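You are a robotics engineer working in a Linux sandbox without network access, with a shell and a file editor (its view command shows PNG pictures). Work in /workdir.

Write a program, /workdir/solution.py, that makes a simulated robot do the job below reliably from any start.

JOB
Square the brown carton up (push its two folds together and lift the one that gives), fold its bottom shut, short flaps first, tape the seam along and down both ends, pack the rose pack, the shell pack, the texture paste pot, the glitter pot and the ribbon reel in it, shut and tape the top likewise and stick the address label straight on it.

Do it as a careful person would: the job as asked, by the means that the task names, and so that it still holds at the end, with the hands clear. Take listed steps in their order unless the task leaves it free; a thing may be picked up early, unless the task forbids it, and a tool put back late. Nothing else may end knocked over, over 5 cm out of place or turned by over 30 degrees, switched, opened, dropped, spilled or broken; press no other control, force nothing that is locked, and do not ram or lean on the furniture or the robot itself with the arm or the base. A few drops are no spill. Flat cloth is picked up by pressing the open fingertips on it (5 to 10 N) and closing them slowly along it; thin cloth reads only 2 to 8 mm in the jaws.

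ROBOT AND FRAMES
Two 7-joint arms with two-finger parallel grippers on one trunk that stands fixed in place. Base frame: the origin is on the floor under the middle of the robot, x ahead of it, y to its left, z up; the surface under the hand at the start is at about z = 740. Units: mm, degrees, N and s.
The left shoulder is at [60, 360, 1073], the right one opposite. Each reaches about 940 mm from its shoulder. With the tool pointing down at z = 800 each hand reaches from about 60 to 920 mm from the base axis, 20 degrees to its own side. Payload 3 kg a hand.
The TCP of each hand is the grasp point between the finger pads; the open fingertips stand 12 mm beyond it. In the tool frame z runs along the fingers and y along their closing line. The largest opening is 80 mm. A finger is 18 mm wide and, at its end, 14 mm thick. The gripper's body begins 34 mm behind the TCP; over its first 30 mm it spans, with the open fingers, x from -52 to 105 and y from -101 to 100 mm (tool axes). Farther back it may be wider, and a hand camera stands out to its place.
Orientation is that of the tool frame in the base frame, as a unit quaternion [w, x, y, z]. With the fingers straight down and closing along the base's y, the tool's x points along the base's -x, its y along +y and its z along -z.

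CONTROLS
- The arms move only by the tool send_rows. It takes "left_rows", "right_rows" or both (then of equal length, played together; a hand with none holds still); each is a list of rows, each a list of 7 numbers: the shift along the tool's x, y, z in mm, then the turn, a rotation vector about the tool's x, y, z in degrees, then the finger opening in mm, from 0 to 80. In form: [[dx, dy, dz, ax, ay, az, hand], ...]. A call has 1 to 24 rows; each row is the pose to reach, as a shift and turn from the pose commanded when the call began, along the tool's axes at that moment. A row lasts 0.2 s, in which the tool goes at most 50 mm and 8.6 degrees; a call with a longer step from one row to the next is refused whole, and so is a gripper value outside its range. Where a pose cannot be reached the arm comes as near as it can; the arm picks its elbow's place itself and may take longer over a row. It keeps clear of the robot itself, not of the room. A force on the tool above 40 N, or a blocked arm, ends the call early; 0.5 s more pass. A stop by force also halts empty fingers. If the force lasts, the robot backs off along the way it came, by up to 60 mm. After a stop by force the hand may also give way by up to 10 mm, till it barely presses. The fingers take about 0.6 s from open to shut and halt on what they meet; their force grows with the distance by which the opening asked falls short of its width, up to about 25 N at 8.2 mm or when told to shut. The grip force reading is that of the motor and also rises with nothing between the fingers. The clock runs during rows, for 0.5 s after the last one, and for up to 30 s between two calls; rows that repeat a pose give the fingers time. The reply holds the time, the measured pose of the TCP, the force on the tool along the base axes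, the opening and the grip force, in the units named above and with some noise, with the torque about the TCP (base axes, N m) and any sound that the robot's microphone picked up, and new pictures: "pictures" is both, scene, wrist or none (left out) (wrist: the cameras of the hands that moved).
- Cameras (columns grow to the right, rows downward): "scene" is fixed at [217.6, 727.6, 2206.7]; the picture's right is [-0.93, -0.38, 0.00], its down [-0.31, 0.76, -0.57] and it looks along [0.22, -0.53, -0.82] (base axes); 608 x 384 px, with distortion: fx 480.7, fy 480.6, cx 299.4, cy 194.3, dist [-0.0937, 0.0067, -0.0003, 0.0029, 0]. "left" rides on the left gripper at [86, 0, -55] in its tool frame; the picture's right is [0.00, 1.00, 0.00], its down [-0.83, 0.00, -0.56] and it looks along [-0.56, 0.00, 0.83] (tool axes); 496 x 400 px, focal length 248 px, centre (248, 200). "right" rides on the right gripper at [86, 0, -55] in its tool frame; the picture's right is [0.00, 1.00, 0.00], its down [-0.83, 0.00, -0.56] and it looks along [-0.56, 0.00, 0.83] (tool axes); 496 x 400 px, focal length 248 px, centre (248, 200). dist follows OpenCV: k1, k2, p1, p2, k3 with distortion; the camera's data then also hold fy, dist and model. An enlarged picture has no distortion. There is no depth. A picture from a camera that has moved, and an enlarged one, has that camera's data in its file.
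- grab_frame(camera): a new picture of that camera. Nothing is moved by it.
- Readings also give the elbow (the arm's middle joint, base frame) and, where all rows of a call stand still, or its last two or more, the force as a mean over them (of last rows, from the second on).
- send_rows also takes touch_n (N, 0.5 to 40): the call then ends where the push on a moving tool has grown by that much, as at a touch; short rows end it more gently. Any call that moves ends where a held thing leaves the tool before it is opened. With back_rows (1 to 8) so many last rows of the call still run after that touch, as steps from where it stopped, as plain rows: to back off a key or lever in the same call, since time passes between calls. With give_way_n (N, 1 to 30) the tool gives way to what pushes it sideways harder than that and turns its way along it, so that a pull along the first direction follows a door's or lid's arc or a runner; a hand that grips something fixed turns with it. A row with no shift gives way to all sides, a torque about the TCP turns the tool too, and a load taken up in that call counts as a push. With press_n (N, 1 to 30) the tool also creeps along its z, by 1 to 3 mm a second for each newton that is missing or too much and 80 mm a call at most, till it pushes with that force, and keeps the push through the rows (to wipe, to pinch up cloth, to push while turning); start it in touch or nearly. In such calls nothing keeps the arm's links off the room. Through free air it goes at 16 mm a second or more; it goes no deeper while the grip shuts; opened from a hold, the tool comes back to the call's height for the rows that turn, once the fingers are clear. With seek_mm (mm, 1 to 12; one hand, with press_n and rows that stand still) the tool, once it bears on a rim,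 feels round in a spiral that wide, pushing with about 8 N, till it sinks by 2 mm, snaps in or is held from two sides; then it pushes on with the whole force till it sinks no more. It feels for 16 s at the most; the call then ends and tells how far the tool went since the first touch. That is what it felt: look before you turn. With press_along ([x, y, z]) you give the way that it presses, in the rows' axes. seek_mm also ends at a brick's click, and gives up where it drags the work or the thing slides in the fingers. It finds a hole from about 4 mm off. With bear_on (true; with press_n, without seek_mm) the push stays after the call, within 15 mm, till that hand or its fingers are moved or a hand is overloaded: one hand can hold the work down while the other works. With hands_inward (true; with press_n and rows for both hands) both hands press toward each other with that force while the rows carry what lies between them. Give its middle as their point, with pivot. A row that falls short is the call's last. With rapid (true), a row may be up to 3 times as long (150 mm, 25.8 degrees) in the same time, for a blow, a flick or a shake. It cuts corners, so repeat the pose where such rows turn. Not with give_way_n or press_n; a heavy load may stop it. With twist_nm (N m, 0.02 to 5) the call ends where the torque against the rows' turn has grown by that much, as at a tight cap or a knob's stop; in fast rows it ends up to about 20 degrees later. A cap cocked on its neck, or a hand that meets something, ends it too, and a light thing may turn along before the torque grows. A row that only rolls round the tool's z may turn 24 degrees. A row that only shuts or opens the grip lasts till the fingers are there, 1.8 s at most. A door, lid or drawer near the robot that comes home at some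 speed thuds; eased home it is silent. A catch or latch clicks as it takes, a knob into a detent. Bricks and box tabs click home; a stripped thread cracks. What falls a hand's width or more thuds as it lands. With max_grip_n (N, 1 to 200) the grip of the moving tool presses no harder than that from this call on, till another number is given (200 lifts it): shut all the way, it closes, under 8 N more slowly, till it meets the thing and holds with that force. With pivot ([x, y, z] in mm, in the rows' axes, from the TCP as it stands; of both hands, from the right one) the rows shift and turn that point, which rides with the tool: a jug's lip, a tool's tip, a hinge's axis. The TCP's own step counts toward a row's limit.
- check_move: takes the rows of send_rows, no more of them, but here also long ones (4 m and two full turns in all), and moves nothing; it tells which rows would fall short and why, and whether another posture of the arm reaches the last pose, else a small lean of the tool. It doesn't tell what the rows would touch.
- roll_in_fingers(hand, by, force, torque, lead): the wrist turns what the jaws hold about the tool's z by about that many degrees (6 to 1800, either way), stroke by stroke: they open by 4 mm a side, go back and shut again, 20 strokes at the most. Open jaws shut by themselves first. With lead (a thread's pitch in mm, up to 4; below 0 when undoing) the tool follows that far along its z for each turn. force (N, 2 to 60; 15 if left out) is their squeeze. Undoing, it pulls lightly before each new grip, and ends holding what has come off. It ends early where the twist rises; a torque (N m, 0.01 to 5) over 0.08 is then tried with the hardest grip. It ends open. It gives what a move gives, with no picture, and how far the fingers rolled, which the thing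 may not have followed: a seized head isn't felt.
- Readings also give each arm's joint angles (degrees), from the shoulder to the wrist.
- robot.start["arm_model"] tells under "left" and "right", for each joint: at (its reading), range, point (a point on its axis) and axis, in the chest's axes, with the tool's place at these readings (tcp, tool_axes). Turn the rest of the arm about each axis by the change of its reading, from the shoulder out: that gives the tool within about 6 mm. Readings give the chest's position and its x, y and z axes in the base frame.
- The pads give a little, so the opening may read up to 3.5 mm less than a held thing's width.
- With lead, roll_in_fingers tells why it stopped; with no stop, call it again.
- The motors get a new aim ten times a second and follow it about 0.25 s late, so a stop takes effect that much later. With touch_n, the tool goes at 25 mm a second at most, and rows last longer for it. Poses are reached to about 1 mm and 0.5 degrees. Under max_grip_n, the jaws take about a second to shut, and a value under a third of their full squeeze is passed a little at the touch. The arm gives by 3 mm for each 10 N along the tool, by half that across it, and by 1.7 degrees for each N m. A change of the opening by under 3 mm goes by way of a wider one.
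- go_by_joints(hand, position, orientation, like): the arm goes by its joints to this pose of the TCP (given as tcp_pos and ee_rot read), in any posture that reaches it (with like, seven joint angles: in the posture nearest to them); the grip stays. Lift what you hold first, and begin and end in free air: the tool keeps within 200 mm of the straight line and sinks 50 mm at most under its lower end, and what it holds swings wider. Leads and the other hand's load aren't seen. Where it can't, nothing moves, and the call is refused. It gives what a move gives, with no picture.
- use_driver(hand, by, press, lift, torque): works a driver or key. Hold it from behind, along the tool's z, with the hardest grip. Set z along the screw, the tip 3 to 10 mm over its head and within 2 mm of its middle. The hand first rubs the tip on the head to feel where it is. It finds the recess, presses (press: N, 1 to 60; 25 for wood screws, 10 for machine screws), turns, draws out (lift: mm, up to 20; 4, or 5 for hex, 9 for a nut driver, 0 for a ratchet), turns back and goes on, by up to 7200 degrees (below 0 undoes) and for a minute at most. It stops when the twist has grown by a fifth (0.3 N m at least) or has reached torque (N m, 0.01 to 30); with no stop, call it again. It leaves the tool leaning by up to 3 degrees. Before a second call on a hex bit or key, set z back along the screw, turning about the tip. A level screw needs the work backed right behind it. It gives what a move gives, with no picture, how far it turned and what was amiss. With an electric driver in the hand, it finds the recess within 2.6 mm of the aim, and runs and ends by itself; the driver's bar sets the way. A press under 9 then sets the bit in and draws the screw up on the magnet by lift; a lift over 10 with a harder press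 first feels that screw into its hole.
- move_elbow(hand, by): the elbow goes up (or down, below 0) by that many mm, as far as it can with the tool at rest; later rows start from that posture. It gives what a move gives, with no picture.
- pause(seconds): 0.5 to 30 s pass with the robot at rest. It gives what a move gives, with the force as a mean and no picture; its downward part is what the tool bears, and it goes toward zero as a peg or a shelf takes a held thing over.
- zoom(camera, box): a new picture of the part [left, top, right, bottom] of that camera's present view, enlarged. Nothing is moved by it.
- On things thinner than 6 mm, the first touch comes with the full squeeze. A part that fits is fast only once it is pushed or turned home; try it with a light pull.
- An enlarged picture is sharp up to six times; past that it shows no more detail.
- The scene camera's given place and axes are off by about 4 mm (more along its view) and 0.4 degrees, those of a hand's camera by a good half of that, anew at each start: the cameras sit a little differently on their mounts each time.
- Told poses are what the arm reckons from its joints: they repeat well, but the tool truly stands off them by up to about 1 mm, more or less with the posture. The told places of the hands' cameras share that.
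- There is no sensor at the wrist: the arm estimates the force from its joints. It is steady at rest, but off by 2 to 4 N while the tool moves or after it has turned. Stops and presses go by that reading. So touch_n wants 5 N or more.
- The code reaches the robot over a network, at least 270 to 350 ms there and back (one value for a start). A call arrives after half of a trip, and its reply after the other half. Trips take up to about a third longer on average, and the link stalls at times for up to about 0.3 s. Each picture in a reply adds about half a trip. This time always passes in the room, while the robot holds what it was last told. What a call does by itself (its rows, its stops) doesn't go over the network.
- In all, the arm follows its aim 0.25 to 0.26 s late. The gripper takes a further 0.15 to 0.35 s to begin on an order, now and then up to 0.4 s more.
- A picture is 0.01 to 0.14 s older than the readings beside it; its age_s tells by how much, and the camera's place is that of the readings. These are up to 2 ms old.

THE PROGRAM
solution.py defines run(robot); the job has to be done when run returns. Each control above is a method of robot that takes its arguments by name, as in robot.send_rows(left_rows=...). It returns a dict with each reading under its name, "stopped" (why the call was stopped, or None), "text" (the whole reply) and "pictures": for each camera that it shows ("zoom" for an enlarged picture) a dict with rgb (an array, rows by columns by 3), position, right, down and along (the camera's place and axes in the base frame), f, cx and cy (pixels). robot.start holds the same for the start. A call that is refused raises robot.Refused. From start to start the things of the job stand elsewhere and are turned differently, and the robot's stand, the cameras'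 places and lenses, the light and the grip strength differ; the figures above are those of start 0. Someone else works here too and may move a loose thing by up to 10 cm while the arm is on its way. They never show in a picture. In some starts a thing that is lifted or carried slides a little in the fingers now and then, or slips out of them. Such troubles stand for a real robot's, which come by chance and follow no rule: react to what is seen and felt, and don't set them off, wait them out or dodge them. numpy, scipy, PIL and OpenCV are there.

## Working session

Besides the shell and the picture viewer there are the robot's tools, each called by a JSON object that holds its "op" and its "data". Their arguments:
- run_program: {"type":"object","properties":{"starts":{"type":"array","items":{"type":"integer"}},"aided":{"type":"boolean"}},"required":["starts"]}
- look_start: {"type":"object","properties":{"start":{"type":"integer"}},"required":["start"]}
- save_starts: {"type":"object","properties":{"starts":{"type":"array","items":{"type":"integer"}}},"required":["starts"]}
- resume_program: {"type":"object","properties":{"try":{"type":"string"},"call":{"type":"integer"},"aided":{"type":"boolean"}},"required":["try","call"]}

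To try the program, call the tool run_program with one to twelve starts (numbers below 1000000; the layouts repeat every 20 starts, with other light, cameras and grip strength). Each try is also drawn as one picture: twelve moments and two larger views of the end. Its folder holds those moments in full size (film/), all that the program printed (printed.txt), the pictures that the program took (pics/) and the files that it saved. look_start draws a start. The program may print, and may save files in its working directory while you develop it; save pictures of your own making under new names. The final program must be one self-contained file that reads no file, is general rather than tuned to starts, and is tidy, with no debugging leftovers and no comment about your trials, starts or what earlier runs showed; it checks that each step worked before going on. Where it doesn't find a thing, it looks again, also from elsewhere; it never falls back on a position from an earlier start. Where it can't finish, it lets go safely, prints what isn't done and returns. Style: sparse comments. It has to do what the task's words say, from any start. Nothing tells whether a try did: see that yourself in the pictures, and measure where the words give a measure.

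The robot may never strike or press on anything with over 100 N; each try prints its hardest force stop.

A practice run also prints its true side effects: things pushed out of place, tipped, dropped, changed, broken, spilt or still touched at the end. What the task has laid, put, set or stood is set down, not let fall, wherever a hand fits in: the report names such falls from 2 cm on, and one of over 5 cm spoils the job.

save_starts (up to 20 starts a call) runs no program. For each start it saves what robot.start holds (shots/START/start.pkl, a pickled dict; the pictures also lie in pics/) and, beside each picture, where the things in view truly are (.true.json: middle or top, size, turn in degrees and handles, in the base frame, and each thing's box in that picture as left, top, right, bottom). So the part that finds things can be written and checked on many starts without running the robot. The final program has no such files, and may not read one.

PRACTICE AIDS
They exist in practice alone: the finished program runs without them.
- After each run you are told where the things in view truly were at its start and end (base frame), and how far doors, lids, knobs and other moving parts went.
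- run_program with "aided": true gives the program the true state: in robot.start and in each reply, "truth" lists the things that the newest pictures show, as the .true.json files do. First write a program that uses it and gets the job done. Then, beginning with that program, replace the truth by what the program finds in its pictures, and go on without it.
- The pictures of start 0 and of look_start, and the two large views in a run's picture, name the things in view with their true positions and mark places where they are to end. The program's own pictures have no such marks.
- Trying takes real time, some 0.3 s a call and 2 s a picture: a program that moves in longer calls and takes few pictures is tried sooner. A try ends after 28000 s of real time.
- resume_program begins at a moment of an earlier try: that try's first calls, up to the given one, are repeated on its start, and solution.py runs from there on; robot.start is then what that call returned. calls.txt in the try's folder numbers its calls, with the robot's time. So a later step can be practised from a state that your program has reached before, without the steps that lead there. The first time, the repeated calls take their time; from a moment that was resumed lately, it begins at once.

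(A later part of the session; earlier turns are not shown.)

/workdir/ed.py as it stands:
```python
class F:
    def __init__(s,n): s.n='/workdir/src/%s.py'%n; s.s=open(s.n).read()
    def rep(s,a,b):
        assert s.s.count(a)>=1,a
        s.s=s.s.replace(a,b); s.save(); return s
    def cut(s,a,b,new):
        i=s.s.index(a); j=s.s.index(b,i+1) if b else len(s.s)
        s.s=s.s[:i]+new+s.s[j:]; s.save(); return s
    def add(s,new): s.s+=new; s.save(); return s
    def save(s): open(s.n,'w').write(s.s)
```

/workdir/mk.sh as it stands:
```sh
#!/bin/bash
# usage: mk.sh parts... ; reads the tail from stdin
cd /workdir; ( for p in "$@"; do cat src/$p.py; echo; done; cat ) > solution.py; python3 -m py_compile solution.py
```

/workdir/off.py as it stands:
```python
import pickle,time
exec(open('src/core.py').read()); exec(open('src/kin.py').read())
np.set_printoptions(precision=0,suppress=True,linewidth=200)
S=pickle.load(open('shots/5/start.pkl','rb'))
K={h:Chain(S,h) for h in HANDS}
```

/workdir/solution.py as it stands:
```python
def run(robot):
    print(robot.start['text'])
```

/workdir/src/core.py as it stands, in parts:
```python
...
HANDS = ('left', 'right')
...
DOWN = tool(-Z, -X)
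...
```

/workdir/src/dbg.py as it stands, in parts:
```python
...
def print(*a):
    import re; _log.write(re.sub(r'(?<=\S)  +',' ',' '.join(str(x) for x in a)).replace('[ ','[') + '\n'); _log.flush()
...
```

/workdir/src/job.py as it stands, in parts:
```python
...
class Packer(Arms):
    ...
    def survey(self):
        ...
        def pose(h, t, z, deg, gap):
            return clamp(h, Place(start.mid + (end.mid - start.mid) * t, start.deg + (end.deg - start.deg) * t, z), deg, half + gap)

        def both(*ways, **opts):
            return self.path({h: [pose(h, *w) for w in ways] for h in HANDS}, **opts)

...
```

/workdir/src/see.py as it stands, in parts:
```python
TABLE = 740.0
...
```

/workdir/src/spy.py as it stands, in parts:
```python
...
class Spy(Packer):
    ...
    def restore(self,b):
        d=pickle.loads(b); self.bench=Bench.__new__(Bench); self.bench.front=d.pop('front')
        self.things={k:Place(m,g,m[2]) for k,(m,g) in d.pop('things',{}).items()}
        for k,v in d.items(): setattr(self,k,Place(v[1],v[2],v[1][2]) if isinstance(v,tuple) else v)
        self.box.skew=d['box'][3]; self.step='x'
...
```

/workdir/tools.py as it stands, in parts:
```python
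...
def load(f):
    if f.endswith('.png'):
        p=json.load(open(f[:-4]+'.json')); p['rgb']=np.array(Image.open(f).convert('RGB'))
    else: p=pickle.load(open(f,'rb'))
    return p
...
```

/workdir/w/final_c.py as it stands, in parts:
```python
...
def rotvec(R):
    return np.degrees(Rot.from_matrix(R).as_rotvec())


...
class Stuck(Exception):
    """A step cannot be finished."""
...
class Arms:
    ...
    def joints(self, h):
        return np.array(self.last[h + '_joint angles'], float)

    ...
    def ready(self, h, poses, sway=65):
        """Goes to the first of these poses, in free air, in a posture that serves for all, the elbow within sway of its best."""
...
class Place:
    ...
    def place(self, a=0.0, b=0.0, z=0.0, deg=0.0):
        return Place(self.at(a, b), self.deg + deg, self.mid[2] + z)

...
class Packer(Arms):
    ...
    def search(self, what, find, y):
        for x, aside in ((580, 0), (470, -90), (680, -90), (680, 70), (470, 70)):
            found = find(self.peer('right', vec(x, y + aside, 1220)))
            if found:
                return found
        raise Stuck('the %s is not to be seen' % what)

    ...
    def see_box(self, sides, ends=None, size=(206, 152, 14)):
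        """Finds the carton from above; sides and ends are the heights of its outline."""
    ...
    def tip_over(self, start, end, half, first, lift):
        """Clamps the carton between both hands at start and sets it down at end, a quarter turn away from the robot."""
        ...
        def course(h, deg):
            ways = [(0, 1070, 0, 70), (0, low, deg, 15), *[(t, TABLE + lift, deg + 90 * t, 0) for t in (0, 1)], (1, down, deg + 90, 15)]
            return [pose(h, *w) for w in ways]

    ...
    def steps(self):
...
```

{"op": "resume_program", "data": {"try": "103_start370", "call": 156}}

```text
start 370: the program ran to its end; ended at 406 s after 0 calls; force stops 0; side effects: ck carton is still touched; ck carton back is still touched; picture: runs/104_start370/film.png
truly, at the start (base frame, mm): brown carton middle [552.0, -224.0, 742.0], turned -104.0 degrees; rose pack middle [474.0, 108.0, 761.0], turned -90.0 degrees; brown carton inside top [509.0, -213.0, 813.0], turned -104.0 degrees; shell pack middle [475.0, -12.0, 759.0], turned -90.0 degrees; texture paste pot middle [564.0, 128.0, 766.0], turned -90.0 degrees; glitter pot middle [564.0, 48.0, 765.0], turned -90.0 degrees; ribbon reel middle [565.0, -32.0, 759.0], turned -90.0 degrees; address label middle [674.0, 60.0, 815.0], turned -73.0 degrees; brown carton back bottom flap middle [435.0, -339.0, 751.0], turned to 0.0 degrees (shut 90.0, open 0.0); brown carton back wall middle [518.0, -360.0, 751.0], turned to 178.0 degrees (shut 90.0, open 0.0); brown carton front bottom flap middle [469.0, -203.0, 742.0], turned to 0.0 degrees (shut 90.0, open 0.0); brown carton left bottom flap middle [480.0, -175.0, 748.0], turned to 0.0 degrees (shut 90.0, open 0.0); brown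 carton left wall middle [560.0, -195.0, 748.0], turned to 2.0 degrees (shut 90.0, open 0.0); order board middle [519.0, 48.0, 743.0], turned -90.0 degrees; brown carton back top flap middle [602.0, -381.0, 751.0], turned to 0.0 degrees (shut 90.0, open 0.0); brown carton front top flap middle [636.0, -245.0, 742.0], turned to 0.0 degrees (shut 90.0, open 0.0)
truly, at the end (base frame, mm): brown carton middle [587.0, -334.0, 860.0], turned -170.0 degrees; rose pack middle [474.0, 108.0, 761.0], turned -90.0 degrees; brown carton inside top [584.0, -261.0, 817.0], turned -170.0 degrees; shell pack middle [475.0, -12.0, 759.0], turned -90.0 degrees; texture paste pot middle [564.0, 128.0, 766.0], turned -90.0 degrees; glitter pot middle [564.0, 48.0, 765.0], turned -90.0 degrees; ribbon reel middle [565.0, -32.0, 759.0], turned -90.0 degrees; address label middle [674.0, 60.0, 815.0], turned -73.0 degrees; brown carton back wall middle [558.0, -193.0, 860.0], turned to 92.4 degrees (shut 90.0, open 0.0); brown carton front top flap middle [570.0, -336.0, 944.0], turned to 1.0 degrees (shut 90.0, open 0.0); brown carton back top flap middle [541.0, -197.0, 944.0], turned to 1.0 degrees (shut 90.0, open 0.0); brown carton back bottom flap middle [574.0, -226.0, 810.0], turned to 90.2 degrees (shut 90.0, open 0.0); brown carton front bottom flap middle [592.0, -296.0, 811.0], turned to 90.2 degrees (shut 90.0, open 0.0); brown carton left bottom flap middle [646.0, -252.0, 827.0], turned to 89.9 degrees (shut 90.0, open 0.0); brown carton right wall middle [474.0, -280.0, 839.0], turned to 87.6 degrees (shut 90.0, open 0.0); brown carton left wall middle [671.0, -246.0, 881.0], turned to 87.6 degrees (shut 90.0, open 0.0)
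truly, parts that move: brown carton back bottom flap turns from 90 (shut) to 0 (open) degrees: 0 at the start, -1.5 to 90.3 on the way, 90.2 at the end; brown carton back wall turns from 90 (shut) to 0 (open) degrees: 178 at the start, 45 to 178 on the way, 92.4 at the end; brown carton front bottom flap turns from 90 (shut) to 0 (open) degrees: 0 at the start, -0.6 to 90.3 on the way, 90.2 at the end; brown carton left bottom flap turns from 90 (shut) to 0 (open) degrees: 0 at the start, 0 to 113.2 on the way, 89.9 at the end; brown carton left wall turns from 90 (shut) to 0 (open) degrees: 2 at the start, 2 to 135 on the way, 87.6 at the end; brown carton back top flap turns from 90 (shut) to 0 (open) degrees: 0 at the start, 0 to 3.3 on the way, 1 at the end; brown carton front top flap turns from 90 (shut) to 0 (open) degrees: 0 at the start, 0 to 2.6 on the way, 1 at the end; brown carton left top flap turns from 90 (shut) to 0 (open) degrees: 0 at the start, 0 to 0 on the way, 0 at the end
time: 405.5
left_tcp_pos: [549.6, -178.2, 882.6]
left_ee_rot: [0.438, 0.701, -0.474, 0.305]
left_force: [-6.0, 13.3, -1.7]
left_wrist_torque: [-0.65, 0.19, 0.2]
left_grip_width: 50.4
left_grip_force: 1.7
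left_joint angles: [-4.0, 95.1, 89.8, 69.5, 127.4, -32.8, -26.8]
left_elbow: [380.1, 300.1, 1044.9]
right_tcp_pos: [583.3, -352.3, 882.8]
right_ee_rot: [-0.481, 0.607, 0.591, 0.224]
right_force: [4.8, -8.5, 1.9]
right_wrist_torque: [-0.38, 0.0, -0.04]
right_grip_width: 50.3
right_grip_force: 1.0
right_joint angles: [-5.6, 35.1, -11.8, 106.0, 52.0, 93.2, 49.0]
right_elbow: [305.0, -400.8, 1285.1]
left joints allow a turn about the tool's z of: [180.0, -170.0]
right joints allow a turn about the tool's z of: [70.0, -310.0]
chest position: [-0.1, 0.1, 1073.2]
chest axes: [[1.0, 0.0, 0.0001], [0.0, 1.0, 0.0], [-0.0001, 0.0, 1.0]]
```

```bash
cd /workdir; python3 - <<'E'
import glob,re,numpy as np,collections
lo,hi=np.array([[-164.0, 164.0], [-99.0, 99.0], [-164.0, 164.0], [6.0, 174.0], [-164.0, 164.0], [-33.0, 179.0], [-209.0, 119.0]]).T
W=collections.defaultdict(list)
for lg in sorted(glob.glob('runs/079*/log.txt')+glob.glob('runs/0[89]*/log.txt')):
    out=[]
    for l in open(lg):
        if '##' not in l: continue
        who=l.split()[3].split(':')[0]
        for h,q in re.findall(r'([lr])\[([-\d ]+)\]',l.split('##')[1]):
            q=np.array(q.split(),float); m=np.minimum(q-lo,hi-q)
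            if m.min()<9: W[(who,h,int(m.argmin())+1)].append((int(m.min()),lg[14:17]))
            if h=='l' and 'turn_over/tip_over' in who: out.append(q.astype(int).tolist())
    if out and int(lg[14:17])%20 in (10,3,6,0,13): print(lg[5:17],out[-6:-1])
for k,v in sorted(W.items()): print(k,len(v),sorted(v)[:5])
E
```

```text
081_start220 [[31, 42, 14, 108, 148, 45, -55], [32, 43, 14, 105, 149, 43, -55], [15, 44, 34, 101, 95, 26, 59], [15, 52, 33, 97, 93, 31, 66], [15, 54, 33, 96, 93, 31, 65]]
081_start230 [[28, 42, 16, 107, 148, 45, -56], [29, 44, 16, 104, 148, 42, -56], [12, 46, 37, 100, 90, 26, 62], [12, 54, 35, 96, 88, 30, 67], [12, 55, 35, 95, 88, 31, 68]]
082_start223 [[54, 44, -8, 103, 156, 47, -44], [55, 45, -7, 100, 156, 45, -44], [37, 42, 12, 95, 104, 35, 64], [34, 51, 13, 91, 103, 40, 71], [34, 52, 13, 90, 104, 40, 70]]
082_start226 [[44, 48, -3, 96, 142, 47, -38], [45, 49, -3, 93, 142, 45, -38], [36, 46, 5, 88, 95, 43, 72], [34, 55, 6, 83, 95, 48, 78], [34, 56, 7, 82, 95, 48, 78]]
083_start223 [[54, 44, -7, 102, 155, 45, -41], [56, 45, -8, 99, 156, 43, -40], [36, 43, 12, 95, 102, 36, 68], [35, 51, 12, 91, 103, 42, 74], [35, 52, 12, 90, 103, 42, 73]]
083_start226 [[24, 50, 20, 93, 134, 38, -48], [26, 52, 20, 90, 134, 36, -48], [22, 49, 25, 88, 82, 34, 72], [21, 58, 24, 83, 82, 38, 79], [21, 59, 24, 82, 82, 38, 79]]
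083_start233 [[22, 36, 16, 120, 144, 51, -56], [23, 37, 16, 118, 145, 49, -56], [8, 36, 32, 113, 96, 34, 55], [8, 45, 31, 109, 94, 38, 61], [8, 46, 31, 108, 94, 38, 61]]
086_start243 [[41, 46, 6, 99, 151, 43, -51], [42, 47, 7, 96, 151, 41, -50], [25, 47, 26, 92, 94, 28, 65], [24, 55, 26, 88, 92, 33, 72], [24, 56, 26, 87, 92, 33, 71]]
086_start246 [[45, 47, -4, 97, 142, 47, -39], [46, 48, -3, 94, 142, 45, -38], [36, 46, 6, 89, 95, 43, 71], [34, 54, 7, 84, 95, 47, 78], [34, 56, 7, 83, 95, 47, 77]]
094_start340 [[29, 43, 17, 106, 150, 43, -57], [30, 44, 17, 103, 151, 42, -58], [10, 48, 42, 99, 90, 21, 59], [11, 56, 40, 96, 88, 26, 66], [11, 58, 40, 95, 88, 26, 66]]
('fold', 'r', 4) 2 [(7, '340'), (8, '340')]
('pack/take', 'l', 4) 1 [(8, '214')]
('pack/take', 'l', 7) 6 [(0, '219'), (0, '219'), (0, '239'), (0, '239'), (2, '219')]
('pack/take', 'r', 7) 1 [(6, '340')]
('pack/take/feel', 'l', 7) 6 [(-1, '219'), (1, '219'), (1, '239'), (1, '239'), (4, '219')]
('raise_flaps', 'l', 1) 4 [(0, '211'), (0, '216'), (1, '211'), (2, '216')]
('stand_up/tip_over/both', 'l', 5) 2 [(7, '226'), (7, '226')]
('stand_up/tip_over/both', 'l', 7) 21 [(1, '226'), (2, '226'), (2, '226'), (3, '246'), (5, '246')]
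('take/ready/jump', 'r', 7) 1 [(8, '342')]
('tape/use_gun', 'l', 6) 2 [(0, '356'), (0, '356')]
('tape/use_gun/roll_tape', 'l', 6) 2 [(2, '356'), (2, '356')]
('turn_over/tip_over/both', 'l', 5) 13 [(0, '216'), (0, '219'), (1, '211'), (1, '211'), (1, '216')]
('turn_over/tip_over/both', 'l', 6) 2 [(2, '258'), (3, '258')]
('turn_over/tip_over/both', 'l', 7) 2 [(4, '258'), (5, '258')]
('use_gun/park/rise', 'l', 6) 2 [(0, '356'), (0, '356')]
('use_gun/roll_tape/bear', 'l', 6) 2 [(3, '356'), (4, '356')]
('use_gun/roll_tape/roll', 'r', 4) 7 [(0, '342'), (0, '342'), (2, '342'), (4, '342'), (7, '221')]
```

```bash
cd /workdir; python3 - <<'E'
import glob,re,numpy as np,collections
lo,hi=np.array([[-164.0, 164.0], [-99.0, 99.0], [-164.0, 164.0], [6.0, 174.0], [-164.0, 164.0], [-33.0, 179.0], [-209.0, 119.0]]).T
for lg in sorted(glob.glob('runs/08*/log.txt')+glob.glob('runs/09*/log.txt')):
    L=[l for l in open(lg) if '##' in l and re.search(r'## ?l\[',l)]
    Q=[np.array(re.search(r'## ?l\[([-\d ]+)\]',l).group(1).split(),int) for l in L]
    s=lg[14:17]
    for i,l in enumerate(L[:-5]):
        if 'tip_over/ready' in l and 'tip_over/ready' not in L[i+1]:
            m=np.minimum(np.array(Q[i:i+6])-lo,hi-np.array(Q[i:i+6])).min(axis=0)
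            s+=' | %3d %s %3d>%3d j5 %4d j6 %3d m%2d(j%d)'%(Q[i-1][2],'J' if 'JUMP' in l else '-',Q[i][2],Q[i+3][2],Q[i+2][4],Q[i+3][5],m.min(),m.argmin()+1)
    if len(s)>4: print(s)
E
cat w/full.py
```

```text
219 | 142 J   3>  7 j5  140 j6  69 m24(j5) |  39 -  90>128 j5  157 j6  92 m 7(j5) |  42 -  96>139 j5  163 j6  64 m 0(j5)
222 |  35 -  78> 41 j5  108 j6  64 m 6(j7) | 139 J  14> 18 j5  143 j6  59 m16(j7) |   0 -  18> 31 j5  149 j6  33 m15(j5)
224 | 142 J  19> 19 j5  131 j6  69 m14(j7) | 142 J  13> 11 j5  141 j6  64 m17(j7) |  -5 -   9> 20 j5  145 j6  40 m19(j5)
235 |  30 -  70> 41 j5  121 j6  59 m 8(j7)
237 | 142 J  10> 15 j5  155 j6  65 m 9(j5) | 142 J  15> 20 j5  152 j6  55 m12(j5) |   2 -  20> 32 j5  146 j6  33 m18(j5)
219 |   0 -  14> 17 j5  142 j6  64 m22(j5) |   0 -  20> 23 j5  148 j6  56 m15(j7) |   4 -  24> 40 j5  147 j6  27 m17(j5)
220 |  35 - 107>138 j5  150 j6  94 m 9(j7) |  35 - 111>137 j5  153 j6  84 m10(j5) |   0 -  21> 34 j5  149 j6  26 m15(j5)
230 |  34 -  73> 41 j5  119 j6  59 m11(j7) |   0 -  22> 22 j5  150 j6  54 m13(j7) |   3 -  24> 37 j5  148 j6  26 m16(j5)
235 |  27 -  59> 36 j5  114 j6  63 m10(j7) |   0 -  22> 25 j5  150 j6  53 m14(j5) |   6 -  27> 46 j5  154 j6  21 m10(j5)
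221 |   0 -  14> 16 j5  127 j6  70 m17(j7) |   0 -  18> 21 j5  147 j6  58 m17(j5) |   4 -  21> 36 j5  147 j6  32 m17(j5)
223 |  23 -  57> 37 j5  140 j6  50 m 9(j7) | 141 J  -6>  1 j5  152 j6  58 m11(j5) | -18 -  -3> 12 j5  156 j6  35 m 8(j5)
226 |  21 -  58> 46 j5  157 j6  40 m 7(j5) | 140 J  -6> -2 j5  146 j6  61 m17(j5) | -18 -  -6>  5 j5  142 j6  43 m22(j5)
234 |   0 -  12> 16 j5  139 j6  65 m25(j5) |   0 -  18> 21 j5  144 j6  58 m17(j7) |   4 -  22> 36 j5  148 j6  32 m16(j5)
239 |   0 -  15> 19 j5  144 j6  62 m20(j5) |   0 -  21> 24 j5  151 j6  55 m13(j5) |   6 -  26> 42 j5  148 j6  26 m16(j5)
255 |  31 -  65> 40 j5  133 j6  52 m19(j7) |   0 -  23> 26 j5  153 j6  52 m11(j5) |   7 -  28> 45 j5  148 j6  22 m16(j5)
223 |  23 -  57> 38 j5  143 j6  48 m11(j7) | 140 J  -6>  0 j5  154 j6  58 m10(j5) | -19 -  -4> 12 j5  156 j6  36 m 8(j5)
226 |  15 -  39> 26 j5   88 j6  75 m 1(j7) |  36 - 117>137 j5  159 j6  81 m 5(j5) |   0 -  20> 25 j5  134 j6  34 m30(j5)
233 |   0 -  13> 15 j5  126 j6  73 m14(j7) |   0 -  17> 19 j5  141 j6  60 m16(j7) |   3 -  20> 32 j5  145 j6  34 m19(j5)
238 |  26 -  55> 33 j5  121 j6  58 m10(j7) | 143 J  -9> -4 j5  141 j6  67 m15(j7) | -18 -  -9>  2 j5  141 j6  46 m23(j5)
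241 |  39 -  96>134 j5  144 j6 101 m18(j7) |   0 -  19> 22 j5  149 j6  58 m15(j5) |   5 -  22> 36 j5  144 j6  32 m20(j5)
243 |  20 -  52> 34 j5  134 j6  54 m 8(j7) | 140 J  11> 14 j5  153 j6  52 m11(j5) |  -7 -  15> 26 j5  151 j6  28 m13(j5)
246 |  21 -  46> 29 j5   90 j6  66 m 3(j7) | 142 J  -5> -2 j5  147 j6  61 m17(j5) | -17 -  -6>  6 j5  142 j6  43 m22(j5)
258 |   0 -  19> 17 j5  129 j6  66 m11(j7) |  31 -  64> 51 j5    6 j6  40 m 2(j6) | 138 J   6> 16 j5  141 j6  40 m23(j5)
340 |  32 -  74> 42 j5  136 j6  51 m 7(j7) |   0 -  23> 24 j5  151 j6  51 m13(j5) |   4 -  26> 42 j5  151 j6  21 m13(j5)
342 |  35 -  76> 40 j5  104 j6  64 m 5(j7) |   0 -  20> 22 j5  146 j6  57 m15(j7) |   4 -  23> 38 j5  149 j6  28 m15(j5)
345 |  34 -  77> 44 j5  134 j6  50 m21(j7) |   0 -  22> 24 j5  149 j6  54 m15(j5) |   5 -  25> 43 j5  149 j6  24 m15(j5)
347 |   0 -  13> 16 j5  134 j6  66 m28(j7)
351 |  35 -  76> 41 j5  115 j6  61 m 6(j7) |   0 -  18> 19 j5  142 j6  61 m16(j7) |   3 -  20> 32 j5  144 j6  34 m20(j5)
356 |   0 -  14> 16 j5  124 j6  73 m13(j7) |   0 -  18> 21 j5  146 j6  59 m17(j7) |   4 -  21> 35 j5  145 j6  33 m19(j5)
def run(robot):
    A=Spy(robot)
    if steps(A): A.clear_hands()
```

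```bash
cd /workdir; cat > w/marg.py <<'E'
import glob,re,sys,numpy as np,collections
lo,hi=np.array([[-164.0, 164.0], [-99.0, 99.0], [-164.0, 164.0], [6.0, 174.0], [-164.0, 164.0], [-33.0, 179.0], [-209.0, 119.0]]).T
for H in 'lr':
  W=collections.defaultdict(list)
  for lg in sorted(sum((glob.glob('runs/%s*/log.txt'%a) for a in sys.argv[1:]),[])):
    cur=None; step=0
    def flush():
        if cur and cur['who']: W[cur['who'],'J' if cur['jump'] else 'mid' if abs(cur['j3'])<20 else 'off'].append((*cur['m'],lg[14:17]))
    for l in open(lg):
        m=re.search(H+r'\[([-\d ]+)\]',l.split('##')[1]) if '##' in l else None
        if not m: continue
        q=np.array(m.group(1).split(),int); who=l.split()[3].split(':')[0]
        if 'park/' in who and 'rise' not in who:
            flush(); cur=dict(j3=q[2],who=None,m=(99,0))
        elif cur:
            if not cur['who']: cur['who']=[w for w in who.split('/') if w not in('ready','jump')][-1]; cur['jump']='JUMP' in l
            k=np.minimum(q-lo,hi-q); cur['m']=min(cur['m'],(int(k.min()),int(k.argmin())+1))
    flush()
  for k,v in sorted(W.items()): print(H,k,len(v),'median',np.median([x[0] for x in v]),' '.join('%d(j%d,%s)'%x for x in sorted(v)[:5]))
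E
python3 - 079 08 09 < w/marg.py
```

```text
l ('fold', 'J') 8 median 28.0 27(j6,214) 27(j6,216) 27(j6,237) 28(j6,211) 28(j6,222)
l ('fold', 'mid') 40 median 33.0 24(j4,340) 26(j6,241) 27(j6,219) 27(j6,221) 27(j6,234)
l ('fold', 'off') 16 median 38.0 32(j2,226) 32(j3,211) 32(j6,351) 33(j6,222) 35(j3,216)
l ('peer', 'J') 1 median 26.0 26(j4,241)
l ('peer', 'mid') 157 median 53.0 0(j7,239) 8(j4,214) 12(j4,234) 14(j4,234) 15(j4,239)
l ('peer', 'off') 57 median 36.0 -1(j7,219) 17(j5,235) 18(j4,219) 18(j5,255) 20(j4,216)
l ('pry', 'mid') 35 median 41.0 20(j2,246) 21(j2,226) 28(j4,237) 31(j4,219) 31(j4,219)
l ('raise_flaps', 'mid') 27 median 49.0 44(j4,214) 44(j4,221) 44(j4,241) 45(j4,233) 45(j4,356)
l ('raise_flaps', 'off') 2 median 0.0 0(j1,211) 0(j1,216)
l ('spread', 'mid') 24 median 49.5 46(j2,226) 48(j6,221) 49(j2,226) 49(j2,243) 49(j2,246)
l ('spread', 'off') 8 median 51.5 22(j3,219) 24(j3,216) 51(j2,340) 51(j6,239) 52(j6,345)
l ('take', 'mid') 7 median 41.0 40(j4,351) 41(j4,351) 41(j4,351) 41(j4,351) 41(j4,351)
l ('tape', 'J') 3 median 0.0 0(j6,356) 0(j6,356) 15(j2,342)
l ('tape', 'off') 3 median 21.0 18(j3,235) 21(j2,235) 22(j3,342)
l ('tip_over', 'J') 17 median 15.0 9(j5,237) 10(j5,217) 10(j5,223) 11(j5,223) 11(j5,243)
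l ('tip_over', 'mid') 51 median 16.0 1(j7,226) 8(j5,223) 8(j5,223) 10(j5,235) 11(j5,255)
l ('tip_over', 'off') 31 median 9.0 0(j5,216) 0(j5,219) 1(j5,211) 2(j6,258) 3(j7,246)
r ('label', 'mid') 25 median 32.0 19(j4,223) 21(j4,238) 23(j4,226) 28(j4,223) 28(j4,255)
r ('peer', 'mid') 82 median 75.0 7(j4,340) 10(j7,340) 13(j4,211) 13(j4,214) 13(j4,216)
r ('peer', 'off') 12 median 67.0 13(j4,224) 16(j4,255) 24(j1,340) 46(j4,255) 64(j4,340)
r ('take', 'J') 44 median 16.0 6(j7,340) 8(j7,342) 9(j7,243) 10(j7,218) 10(j7,226)
r ('take', 'mid') 66 median 32.0 16(j7,342) 17(j4,223) 17(j4,237) 17(j7,223) 17(j7,223)
r ('take', 'off') 9 median 28.0 10(j7,258) 15(j7,218) 15(j7,226) 18(j7,230) 28(j7,230)
r ('take_gun', 'J') 3 median 14.0 0(j4,342) 14(j4,356) 31(j4,342)
r ('take_gun', 'mid') 2 median 12.5 12(j4,235) 13(j4,356)
r ('take_gun', 'off') 1 median 13.0 13(j4,235)
```

```bash
cd /workdir; python3 - <<'E'
from ed import F
J=F('job')
J.rep("""            self.ready(h, [(p, DOWN)])

    def peer""","""            self.ready(h, [(p, DOWN)])
        if abs(self.joints(h)[2]) > 22:
            self.ready(h, [(p, DOWN)], sway=0)

    def peer""")
J.rep("""            both((0, TABLE + lift, first, -3.5), (0, low, first, -3.5), (0, low, first, 35), speed=60, spin=25)
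            raise
""","""            last = first + np.linalg.norm(rotvec(pose('right', 0, low, first, 0)[1].T @ self.pose('right')[1])) - 5
            if last < first + 65:  # from there on the table turns it the rest of the way
                both((0, TABLE + lift, first, -3.5), (0, low, first, -3.5), (0, low, first, 35), speed=60, spin=25)
                raise
""")
E
cat > w/rebuild.py <<'E'
def rebuild(A,run):
    """state of a clean run, from its first pictures"""
    import json,glob
    from PIL import Image
    def pic(f):
        j=json.load(open(f[:-3]+'json')); j['rgb']=np.asarray(Image.open(f).convert('RGB')); return j
    d='/workdir/runs/%s/pics/'%run
    later=[pic(f) for f in sorted(glob.glob(d+'*.png')) if '/000_' not in f][:3]
    A.robot.start['pictures']={h:pic(d+'000_%s.png'%h) for h in HANDS}
    A.path=lambda *a,**k:None; A.picture=lambda h:later.pop(0); A.survey(); del A.path,A.picture
    A.box=A.station; A.step='x'
E
cat runs/103_start370/pics/002_right.json; echo; grep -n ARM0 src/dbg.py | cut -c1-80
python3 - <<'E' > w/state.txt
import sys,io,contextlib
exec(open('off.py').read()); exec(open('src/see.py').read()); exec(open('src/job.py').read()); exec(open('w/rebuild.py').read())
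class Rb: start=dict(S)
A=Packer(Rb); rebuild(A,'103_start370')
d={k:(('P',v.mid.tolist(),float(v.deg),float(v.skew)) if isinstance(v,Place) else v) for k,v in A.__dict__.items() if k in ('lens','wood','box','gun','packed','station')}
d['things']={k:(v.mid.tolist(),float(v.deg)) for k,v in A.things.items()}; d['front']=A.bench.front
print('STATE=%r'%pickle.dumps(d)); print(d,file=sys.stderr)
E
```

```text
{"position": [204.0, -330.8, 1284.5], "right": [0.0012, 1.0, 0.0], "down": [0.8274, -0.001, 0.5617], "along": [0.5617, -0.0006, -0.8273], "f": 248.0, "cx": 248.0, "cy": 200.0, "age_s": 0.037}
68:    return robot.start if 'arm_model' in robot.start else ARM0
104:ARM0={'arm_model': {'left': {'at': [15.12, -3.96, 6.65, 133.88, 0.49, 50.02,{'lens': {'left': array([2., 0., 0.]), 'right': array([ 1.,  0., -3.])}, 'wood': {'left': array([ 0., -0.], dtype=float32), 'right': array([ 0., -0.], dtype=float32)}, 'packed': [], 'box': ('P', [570.0, -264.0, 740.0], 11.857142857142858, 0.0), 'gun': ('P', [639.5, -578.75, 740.0], -3.6522293090820312, 0.0), 'station': ('P', [570.0, -264.0, 740.0], 11.857142857142858, 0.0), 'things': {'rose pack': ([472.76030091888424, 109.05027100013149, 776.0], 90.0), 'shell pack': ([473.76030091888424, -10.449728999868512, 772.0], 90.0), 'texture paste pot': ([561.9368756259155, 129.256203617319, 786.0], 165.96376037597656), 'glitter pot': ([563.2603009188842, 49.05027100013149, 784.0], 90.0), 'ribbon reel': ([561.2603009188842, -30.449728999868512, 772.0], 135.0), 'address label': ([673.0079815829467, 59.87961670325649, 815.0], 15.64224624633789)}, 'front': np.float64(395.0)}
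```

```bash
cd /workdir; (cat w/state.txt; cat <<'E'
def run(robot):
    A=Spy(robot); A.restore(STATE); A.grip['left']=50; print(A.joints('left'))
    goal=A.station; A.box=goal.place(deg=-12).place(-33)
    box=A.see_box(207,size=(170,145,3))
    A.tip_over(box.place(9,0,103.5),goal.place(z=ON_BOTTOM+24),73.5,-60,145)
    A.box=goal; A.see_box(ON_BOTTOM+ON_FLAPS,(ON_BOTTOM+ON_FLAPS-4,)*2)
    steps(A,'spread','spread')
E
) | ./mk.sh core kin see job dbg spy
```

```text
(no output)
```

{"op": "resume_program", "data": {"try": "103_start370", "call": 151, "aided": true}}

```text
start 370: the program crashed; ended at 412 s after 9 calls; force stops 0; side effects: ck carton is still touched; ck carton back is still touched; ck label is still touched; picture: runs/105_start370/film.png
truly, at the start (base frame, mm): brown carton middle [552.0, -224.0, 742.0], turned -104.0 degrees; rose pack middle [474.0, 108.0, 761.0], turned -90.0 degrees; brown carton inside top [509.0, -213.0, 813.0], turned -104.0 degrees; shell pack middle [475.0, -12.0, 759.0], turned -90.0 degrees; texture paste pot middle [564.0, 128.0, 766.0], turned -90.0 degrees; glitter pot middle [564.0, 48.0, 765.0], turned -90.0 degrees; ribbon reel middle [565.0, -32.0, 759.0], turned -90.0 degrees; address label middle [674.0, 60.0, 815.0], turned -73.0 degrees; brown carton back bottom flap middle [435.0, -339.0, 751.0], turned to 0.0 degrees (shut 90.0, open 0.0); brown carton back wall middle [518.0, -360.0, 751.0], turned to 178.0 degrees (shut 90.0, open 0.0); brown carton front bottom flap middle [469.0, -203.0, 742.0], turned to 0.0 degrees (shut 90.0, open 0.0); brown carton left bottom flap middle [480.0, -175.0, 748.0], turned to 0.0 degrees (shut 90.0, open 0.0); brown carton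 left wall middle [560.0, -195.0, 748.0], turned to 2.0 degrees (shut 90.0, open 0.0); order board middle [519.0, 48.0, 743.0], turned -90.0 degrees; brown carton back top flap middle [602.0, -381.0, 751.0], turned to 0.0 degrees (shut 90.0, open 0.0); brown carton front top flap middle [636.0, -245.0, 742.0], turned to 0.0 degrees (shut 90.0, open 0.0)
truly, at the end (base frame, mm): brown carton middle [587.0, -334.0, 809.0], turned -171.0 degrees; rose pack middle [474.0, 108.0, 761.0], turned -90.0 degrees; brown carton inside top [576.0, -260.0, 769.0], turned -171.0 degrees; shell pack middle [475.0, -12.0, 759.0], turned -90.0 degrees; texture paste pot middle [564.0, 128.0, 766.0], turned -90.0 degrees; glitter pot middle [564.0, 48.0, 765.0], turned -90.0 degrees; ribbon reel middle [565.0, -32.0, 759.0], turned -90.0 degrees; address label middle [674.0, 60.0, 815.0], turned -73.0 degrees; brown carton back wall middle [557.0, -194.0, 817.0], turned to 92.4 degrees (shut 90.0, open 0.0); brown carton front top flap middle [583.0, -339.0, 895.0], turned to 1.0 degrees (shut 90.0, open 0.0); brown carton back top flap middle [554.0, -200.0, 903.0], turned to 1.0 degrees (shut 90.0, open 0.0); brown carton back bottom flap middle [565.0, -225.0, 765.0], turned to 90.1 degrees (shut 90.0, open 0.0); brown carton front bottom flap middle [583.0, -295.0, 760.0], turned to 90.2 degrees (shut 90.0, open 0.0); brown carton left bottom flap middle [639.0, -251.0, 769.0], turned to 89.8 degrees (shut 90.0, open 0.0); brown carton right wall middle [472.0, -280.0, 808.0], turned to 87.6 degrees (shut 90.0, open 0.0); brown carton left wall middle [672.0, -247.0, 818.0], turned to 87.6 degrees (shut 90.0, open 0.0)
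truly, parts that move: brown carton back bottom flap turns from 90 (shut) to 0 (open) degrees: 0 at the start, -1.5 to 90.3 on the way, 90.1 at the end; brown carton back wall turns from 90 (shut) to 0 (open) degrees: 178 at the start, 45 to 178 on the way, 92.4 at the end; brown carton front bottom flap turns from 90 (shut) to 0 (open) degrees: 0 at the start, -0.6 to 90.3 on the way, 90.2 at the end; brown carton left bottom flap turns from 90 (shut) to 0 (open) degrees: 0 at the start, 0 to 113.2 on the way, 89.8 at the end; brown carton left wall turns from 90 (shut) to 0 (open) degrees: 2 at the start, 2 to 135 on the way, 87.6 at the end; brown carton back top flap turns from 90 (shut) to 0 (open) degrees: 0 at the start, 0 to 3.3 on the way, 1 at the end; brown carton front top flap turns from 90 (shut) to 0 (open) degrees: 0 at the start, 0 to 2.6 on the way, 1 at the end; brown carton left top flap turns from 90 (shut) to 0 (open) degrees: 0 at the start, 0 to 0 on the way, 0 at the end
Traceback (most recent call last):
  File "solution.py", line 1648, in run
    A.tip_over(box.place(9,0,103.5),goal.place(z=ON_BOTTOM+24),73.5,-60,145)
    ~~~~~~~~~~^^^^^^^^^^^^^^^^^^^^^^^^^^^^^^^^^^^^^^^^^^^^^^^^^^^^^^^^^^^^^^
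  File "solution.py", line 937, in tip_over
    both((1, down, last, -3.5), speed=25, hold=1)
    ~~~~^^^^^^^^^^^^^^^^^^^^^^^^^^^^^^^^^^^^^^^^^
  File "solution.py", line 912, in both
    return self.path({h: [pose(h, *w) for w in ways] for h in HANDS}, **opts)
           ~~~~~~~~~^^^^^^^^^^^^^^^^^^^^^^^^^^^^^^^^^^^^^^^^^^^^^^^^^^^^^^^^^
  File "solution.py", line 149, in path
    return self.play(tracks, 2 if speed <= 60 else 0, **opts)
           ~~~~~~~~~^^^^^^^^^^^^^^^^^^^^^^^^^^^^^^^^^^^^^^^^^
  File "solution.py", line 123, in play
    raise Bumped(why) if why else Short('a pose is out of reach')
<run_path>.Bumped: stopped in row 12 (left hand): the arm was blocked (forearm on something outside); the commanded pose is now the measured one
```

```bash
cd /workdir; grep -v moved runs/105_start370/log.txt | cut -c1-220 | head -40
```

```text
[-33.3 -42.5 27.3 145.7 18.8 74.5 -18.1]
  . 1 t387 see_box/peer/ready:179 | r [593 -264 1102] F[2 0 -1] w80.0 ## r[6 13 3 94 3 96 9]587
  p1 right see_box/see_box
     f1.01 true [571. -262. 844.] az 89 up 0.00 th 88 kb=90 lb=90 fb=90 ERR [-34.5 -4.2] -89.1 skew 0.0
  . 3 t392 tip_over/ready:179 | r [546 -425 1068] F[0 -1 2] w80.0 ## r[-15 7 -13 120 53 94 45]478
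  . 4 t396 tip_over/ready:179 | l [548 -107 1068] F[-3 6 -1] w50.0 ## l[-17 23 60 115 70 30 67]452
  . 5 t399 tip_over/both:912 | l [548 -164 843] F[-5 6 -2] w50.0 | r [549 -369 843] F[-5 1 2] w50.0 ## l[9 50 36 105 143 37 -67]235 r[-14 29 -9 133 89 81 -44]230
  . 6 t401 tip_over/both:912 | l [548 -178 842] F[-6 17 2] w49.6 | r [549 -355 844] F[-3 -9 3] w50.6 ## l[10 51 37 102 144 34 -68]236 r[-13 28 -8 134 91 80 -45]231
  . 7 t407 tip_over/both:912 | l [550 -179 882] F[-6 15 -2] w50.5 | r [584 -353 884] F[5 -8 0] w50.3 ## l[-4 95 90 69 128 -33 -28]282 r[-6 35 -12 106 52 93 49]303
  . 8 t409 tip_over/both:912 | l [551 -178 884] F[-7 14 -1] w50.5 | r [588 -351 884] F[6 -10 2] w50.2 ## l[0 89 75 60 163 -33 -46]248 r[-5 40 -12 99 49 100 60]298
   note: left hand out of reach, approached as far as the arm can: row 3 (row 3: joint 5, 6 at its end (1 is at the shoulder); short by 1.0 mm and 4.0 degrees)
  . 9 t412 tip_over/both:912 | l [554 -180 841] F[-3 8 -3] w50.2 | r [587 -354 832] F[2 -2 1] w50.2 ## l[1 95 77 57 160 -32 -51]200 r[-6 44 -11 98 50 96 54]249
   note: the left forearm leant on something, up to 46 N
   note: hardest press of base, trunk or arm so far: 46 N
   note: stopped in row 12 (left hand): the arm was blocked (forearm on something outside); the commanded pose is now the measured one
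```

```bash
cd /workdir; python3 - <<'E'
from ed import F
J=F('job')
J.cut("""        for h in HANDS[::-1]:
            self.ready(h, course(h, first))""","        both((1, down, last, -3.5), speed=25","""        for sway in (25, 0):
            for h in HANDS[::-1]:
                self.ready(h, course(h, first), sway)
            both((0, low + 50, first, 35), (0, low, first, 15), speed=150)
            both((0, low, first, -3.5), speed=25, hold=2)
            with suppress(Stuck):
                both(*[(t, TABLE + lift, first + 90 * t, -3.5) for t in np.linspace(0, 1, 7)], (1, down + 10, last, -3.5),
                     speed=100, spin=25)
                break
            both((0, TABLE + lift, first, -3.5), (0, low, first, -3.5), (0, low, first, 35), (0, 1070, 0, 70), speed=60, spin=25)
        else:
            raise Stuck('the hands cannot turn the carton')
""")
E
(cat w/state.txt; cat <<'E'
def run(robot):
    A=Spy(robot); A.restore(STATE); A.grip['left']=50; print(A.joints('left'))
    rd=A.ready; A.ready=lambda h,p,sway=65: rd(h,p,65 if sway==25 else sway)
    goal=A.station; A.box=goal.place(deg=-12).place(-33)
    box=A.see_box(207,size=(170,145,3))
    A.tip_over(box.place(9,0,103.5),goal.place(z=ON_BOTTOM+24),73.5,-60,145)
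    A.box=goal; A.see_box(ON_BOTTOM+ON_FLAPS,(ON_BOTTOM+ON_FLAPS-4,)*2)
    steps(A,'spread','spread')
E
) | ./mk.sh core kin see job dbg spy
```

```text
(no output)
```

{"op": "resume_program", "data": {"try": "103_start370", "call": 151, "aided": true}}

```text
start 370: the program ran to its end; ended at 478 s after 31 calls; force stops 0; side effects: none; picture: runs/106_start370/film.png
truly, at the start (base frame, mm): brown carton middle [552.0, -224.0, 742.0], turned -104.0 degrees; rose pack middle [474.0, 108.0, 761.0], turned -90.0 degrees; brown carton inside top [509.0, -213.0, 813.0], turned -104.0 degrees; shell pack middle [475.0, -12.0, 759.0], turned -90.0 degrees; texture paste pot middle [564.0, 128.0, 766.0], turned -90.0 degrees; glitter pot middle [564.0, 48.0, 765.0], turned -90.0 degrees; ribbon reel middle [565.0, -32.0, 759.0], turned -90.0 degrees; address label middle [674.0, 60.0, 815.0], turned -73.0 degrees; brown carton back bottom flap middle [435.0, -339.0, 751.0], turned to 0.0 degrees (shut 90.0, open 0.0); brown carton back wall middle [518.0, -360.0, 751.0], turned to 178.0 degrees (shut 90.0, open 0.0); brown carton front bottom flap middle [469.0, -203.0, 742.0], turned to 0.0 degrees (shut 90.0, open 0.0); brown carton left bottom flap middle [480.0, -175.0, 748.0], turned to 0.0 degrees (shut 90.0, open 0.0); brown carton left wall middle [560.0, -195.0, 748.0], turned to 2.0 degrees (shut 90.0, open 0.0); order board middle [519.0, 48.0, 743.0], turned -90.0 degrees; brown carton back top flap middle [602.0, -381.0, 751.0], turned to 0.0 degrees (shut 90.0, open 0.0); brown carton front top flap middle [636.0, -245.0, 742.0], turned to 0.0 degrees (shut 90.0, open 0.0)
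truly, at the end (base frame, mm): brown carton middle [586.0, -334.0, 792.0], turned -169.0 degrees; rose pack middle [474.0, 108.0, 761.0], turned -90.0 degrees; brown carton inside top [573.0, -263.0, 748.0], turned -169.0 degrees; shell pack middle [475.0, -12.0, 759.0], turned -90.0 degrees; texture paste pot middle [564.0, 128.0, 766.0], turned -90.0 degrees; glitter pot middle [564.0, 48.0, 765.0], turned -90.0 degrees; ribbon reel middle [565.0, -32.0, 759.0], turned -90.0 degrees; address label middle [674.0, 60.0, 815.0], turned -73.0 degrees; brown carton left top flap middle [670.0, -244.0, 875.0], turned to 0.0 degrees (shut 90.0, open 0.0); brown carton front top flap middle [591.0, -360.0, 866.0], turned to -49.9 degrees (shut 90.0, open 0.0); brown carton back top flap middle [549.0, -167.0, 866.0], turned to -50.2 degrees (shut 90.0, open 0.0); brown carton right top flap middle [470.0, -283.0, 875.0], turned to 0.1 degrees (shut 90.0, open 0.0); brown carton left wall middle [670.0, -244.0, 792.0], turned to 87.7 degrees (shut 90.0, open 0.0); brown carton back wall middle [554.0, -194.0, 792.0], turned to 92.3 degrees (shut 90.0, open 0.0); brown carton right wall middle [470.0, -283.0, 792.0], turned to 87.7 degrees (shut 90.0, open 0.0); brown carton left bottom flap middle [635.0, -252.0, 745.0], turned to 89.8 degrees (shut 90.0, open 0.0)
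truly, parts that move: brown carton back bottom flap turns from 90 (shut) to 0 (open) degrees: 0 at the start, 0 to 90.2 on the way, 90 at the end; brown carton back wall turns from 90 (shut) to 0 (open) degrees: 178 at the start, 92.3 to 178 on the way, 92.3 at the end; brown carton front bottom flap turns from 90 (shut) to 0 (open) degrees: 0 at the start, 0 to 90.2 on the way, 90.1 at the end; brown carton left bottom flap turns from 90 (shut) to 0 (open) degrees: 0 at the start, 0 to 89.8 on the way, 89.8 at the end; brown carton left wall turns from 90 (shut) to 0 (open) degrees: 2 at the start, 2 to 87.7 on the way, 87.7 at the end; brown carton back top flap turns from 90 (shut) to 0 (open) degrees: 0 at the start, -98.7 to 1 on the way, -50.2 at the end; brown carton front top flap turns from 90 (shut) to 0 (open) degrees: 0 at the start, -98.2 to 1 on the way, -49.9 at the end; brown carton left top flap turns from 90 (shut) to 0 (open) degrees: 0 at the start, 0 to 0 on the way, 0 at the end
```

```bash
cd /workdir; grep -v moved runs/106_start370/log.txt | cut -c1-200 | sed -n 9,45p
```

```text
  . 7 t407 tip_over/both:912 | l [550 -178 882] F[-6 15 -2] w50.5 | r [582 -352 883] F[6 -10 2] w50.3 ## l[-4 96 90 69 127 -33 -28]283 r[-6 35 -12 106 52 93 49]302
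  . 8 t409 tip_over/both:912 | l [550 -178 883] F[-8 14 -1] w50.5 | r [587 -352 883] F[6 -10 2] w50.4 ## l[0 89 75 60 163 -33 -46]246 r[-5 39 -12 99 49 100 60]297
   note: left hand out of reach, approached as far as the arm can: row 3 (row 3: joint 5, 6 at its end (1 is at the shoulder); short by 1.0 mm and 3.0 degrees)
  . 9 t415 tip_over/both:912 | l [549 -174 842] F[-4 7 -2] w50.0 | r [546 -356 843] F[-5 0 2] w50.0 ## l[1 58 47 102 144 30 -78]230 r[-13 29 -8 134 90 80 -44]231
  . 10 t421 tip_over/both:912 | l [547 -110 1068] F[-3 5 -2] w50.0 | r [546 -421 1067] F[0 0 1] w50.0 ## l[6 15 34 114 80 39 64]455 r[-12 7 -16 120 53 95 45]476
  . 11 t422 <lambda>/ready/jump:162 JUMP | r [546 -424 1067] F[1 -1 2] w50.0 ## r[-25 7 -2 120 52 94 46]476
  . 12 t424 <lambda>/ready/jump:162 JUMP | l [546 -108 1068] F[-3 6 -2] w50.0 ## l[23 13 14 114 84 43 64]456
  . 13 t427 tip_over/both:912 | l [548 -162 842] F[-4 7 -2] w50.0 | r [548 -368 843] F[-5 0 1] w50.0 ## l[33 41 10 108 147 47 -52]232 r[-25 29 2 133 86 76 -44]230
  . 14 t429 tip_over/both:912 | l [548 -177 842] F[-5 17 1] w49.7 | r [549 -354 844] F[-3 -8 3] w50.6 ## l[34 43 10 105 148 45 -52]234 r[-24 28 3 134 89 75 -45]230
  . 15 t435 tip_over/both:912 | l [549 -178 882] F[-8 16 -2] w50.8 | r [583 -352 884] F[5 -10 1] w50.6 ## l[19 42 27 101 95 32 62]291 r[-14 34 -2 107 48 90 51]301
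  . 16 t437 tip_over/both:912 | l [550 -178 824] F[-7 14 0] w50.6 | r [588 -351 825] F[7 -9 0] w50.8 ## l[18 51 27 96 94 36 68]231 r[-14 46 -2 97 45 93 60]239
  . 17 t438 tip_over/both:912 | l [550 -179 816] F[-7 15 3] w50.9 | r [588 -352 816] F[6 -10 2] w50.5 ## l[18 52 27 96 94 36 67]222 r[-14 47 -2 97 45 93 59]230
  . 18 t442 tip_over/both:912 | l [537 -109 1057] F[-3 5 -2] w50.0 | r [603 -420 1057] F[2 0 2] w50.0 ## l[12 12 31 118 97 28 59]452 r[-22 21 -2 101 48 102 45]466
  . 19 t446 park/<lambda>/ready:179 | l [409 360 1120] F[-2 3 0] w50.0 ## l[-6 -38 5 147 3 71 -3]587
  . 20 t449 peer/<lambda>/ready:179 | r [627 -264 1070] F[1 2 -2] w80.0 ## r[0 21 10 88 1 95 10]554
  p2 right see_box/see_box
     f1.14 true [571. -264. 792.] az -169 up -1.00 th 88 lb=90 ERR [-1. -1.] -0.1 skew 2.0
  . 22 t455 spread/<lambda>/ready:179 | r [584 -348 999] F[-3 5 -5] w0.0 ## r[-15 4 11 125 22 58 -117]467
  . 23 t458 spread/<lambda>/ready:179 | l [555 -181 1000] F[1 1 0] w0.0 ## l[25 31 25 94 -2 40 -33]430
  . 24 t460 spread:1179 | l [560 -214 910] F[-1 0 0] w0.0 | r [580 -316 910] F[-2 3 -4] w0.0 ## l[30 43 22 89 -6 33 -31]337 r[-13 12 13 129 24 46 -119]379
  . 25 t465 spread:1180 | l [548 -145 851] F[-2 3 4] w0.0 | r [593 -384 851] F[-4 3 0] w0.0 ## l[23 40 23 105 -5 22 -36]279 r[-17 22 10 125 23 43 -126]323
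  . 26 t467 spread:1181 | l [550 -161 1028] F[0 0 0] w0.0 | r [590 -368 1028] F[-2 3 -5] w0.0 ## l[21 26 28 98 -1 41 -34]456 r[-17 3 10 121 21 64 -118]497
  . 27 t468 see_spread/park/rise:736 | l [550 -161 1059] F[-1 0 -2] w0.0 ## l[20 24 28 96 0 45 -34]487
  . 28 t472 park/<lambda>/ready:179 | l [412 360 1117] F[-2 3 -2] w0.0 ## l[-8 -38 7 147 5 70 -4]584
  . 29 t473 see_box/peer/rise:736 | r [591 -368 1043] F[-3 3 -5] w0.0 ## r[-17 2 10 120 21 66 -117]511
  . 30 t477 peer/<lambda>/ready:179 | r [626 -264 1043] F[1 1 0] w80.0 ## r[0 21 10 91 0 92 10]528
  p3 right spread/see_spread/see_box/see_box
     f1.00 true [570. -264. 792.] az -169 up -1.00 th 88 lb=90 kt=-50 ft=-50 ERR [-1. -0.5] -0.0 skew 2.0
== spread t=477.4
```

```bash
cd /workdir; python3 - <<'E'
from ed import F
F('job').rep("if abs(self.joints(h)[2]) > 22:","if abs(self.joints(h)[2]) > 10:")
E
./mk.sh core kin see job main </dev/null; cat proof.py spreads.py; python3 - $(cd runs; ls -d 103* | grep -v 370) < proof.py; cp w/a.png w/b.png; python3 - $(cd runs; ls -d 103* | grep -v 370) < spreads.py
```

```text
import sys,glob,json,cv2,numpy as np
rows=[]
for d in sys.argv[1:]:
    P=[(f,json.load(open(f[:-3]+'json'))) for f in sorted(glob.glob('runs/%s/pics/*_right.png'%d))]
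    tape=[k for k,(f,j) in enumerate(P) if -0.93<j['along'][2]<-0.895 and j['position'][2]>1060 and j['position'][1]<-100 and abs(j['along'][1])>0.03 and (abs(j['position'][2]-1113)<4 or abs(j['position'][2]-1071.5)<4)]
    t1=[k for k in tape if P[k][1]['position'][2]>1100]; t2=[k for k in tape if P[k][1]['position'][2]<1100]
    spread=[k for k,(f,j) in enumerate(P) if abs(j['position'][2]-1127)<4 and j['along'][2]<-0.9 and (not t2 or k<t2[0])]
    print(d,'tape looks',len(t1),len(t2),'spread looks',len(spread))
    def im(k,half):
        a=cv2.imread(P[k][0]); cy=290 if k in tape else 160
        return cv2.resize(a[max(cy-half,0):cy+half,248-half:248+half],(150,150),interpolation=cv2.INTER_AREA if half>110 else cv2.INTER_CUBIC)
    r=[im(k,85) for k in t1[-2:]]+[im(k,85) for k in spread[-1:]]+[im(k,85) for k in t2[-2:]]+[im(len(P)-1,125)]
    r=np.hstack(r+[np.zeros((150,150,3),np.uint8)]*(6-len(r))); cv2.putText(r,d[-3:],(3,16),0,0.6,(0,255,255),2); rows.append(r)
rows+=[rows[0]*0]*(len(rows)%2)
cv2.imwrite('w/a.png',np.hstack([np.vstack(rows[:len(rows)//2]),np.vstack(rows[len(rows)//2:])]))
import sys,glob,json,cv2,numpy as np
rows=[]
for d in sys.argv[1:]:
    P=[(f,json.load(open(f[:-3]+'json'))) for f in sorted(glob.glob('runs/%s/pics/*_right.png'%d))]
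    sp=[f for f,j in P if abs(j['position'][2]-1127)<4 and j['along'][2]<-0.9 and int(f[-13:-10])>120][1:-1][-7:]
    r=[]
    for f in sp:
        a=cv2.resize(cv2.imread(f)[70:250,168:328],(240,270),interpolation=cv2.INTER_CUBIC); a=np.uint8(255*(a/255)**0.7); cv2.putText(a,d[-3:]+'/'+f[-13:-10],(3,16),0,0.6,(0,255,255),2); r.append(a)
    rows.append(r)
n=max(map(len,rows))
cv2.imwrite('w/a.png',np.vstack([np.hstack(r+[r[0]*0]*(n-len(r))) for r in rows]))
103_start360 tape looks 2 2 spread looks 8
103_start361 tape looks 2 2 spread looks 8
103_start362 tape looks 2 2 spread looks 8
103_start363 tape looks 2 2 spread looks 8
103_start364 tape looks 2 2 spread looks 9
103_start365 tape looks 2 2 spread looks 8
103_start366 tape looks 2 2 spread looks 9
103_start367 tape looks 2 2 spread looks 8
103_start368 tape looks 2 2 spread looks 8
103_start369 tape looks 2 2 spread looks 8
103_start371 tape looks 2 2 spread looks 8
```

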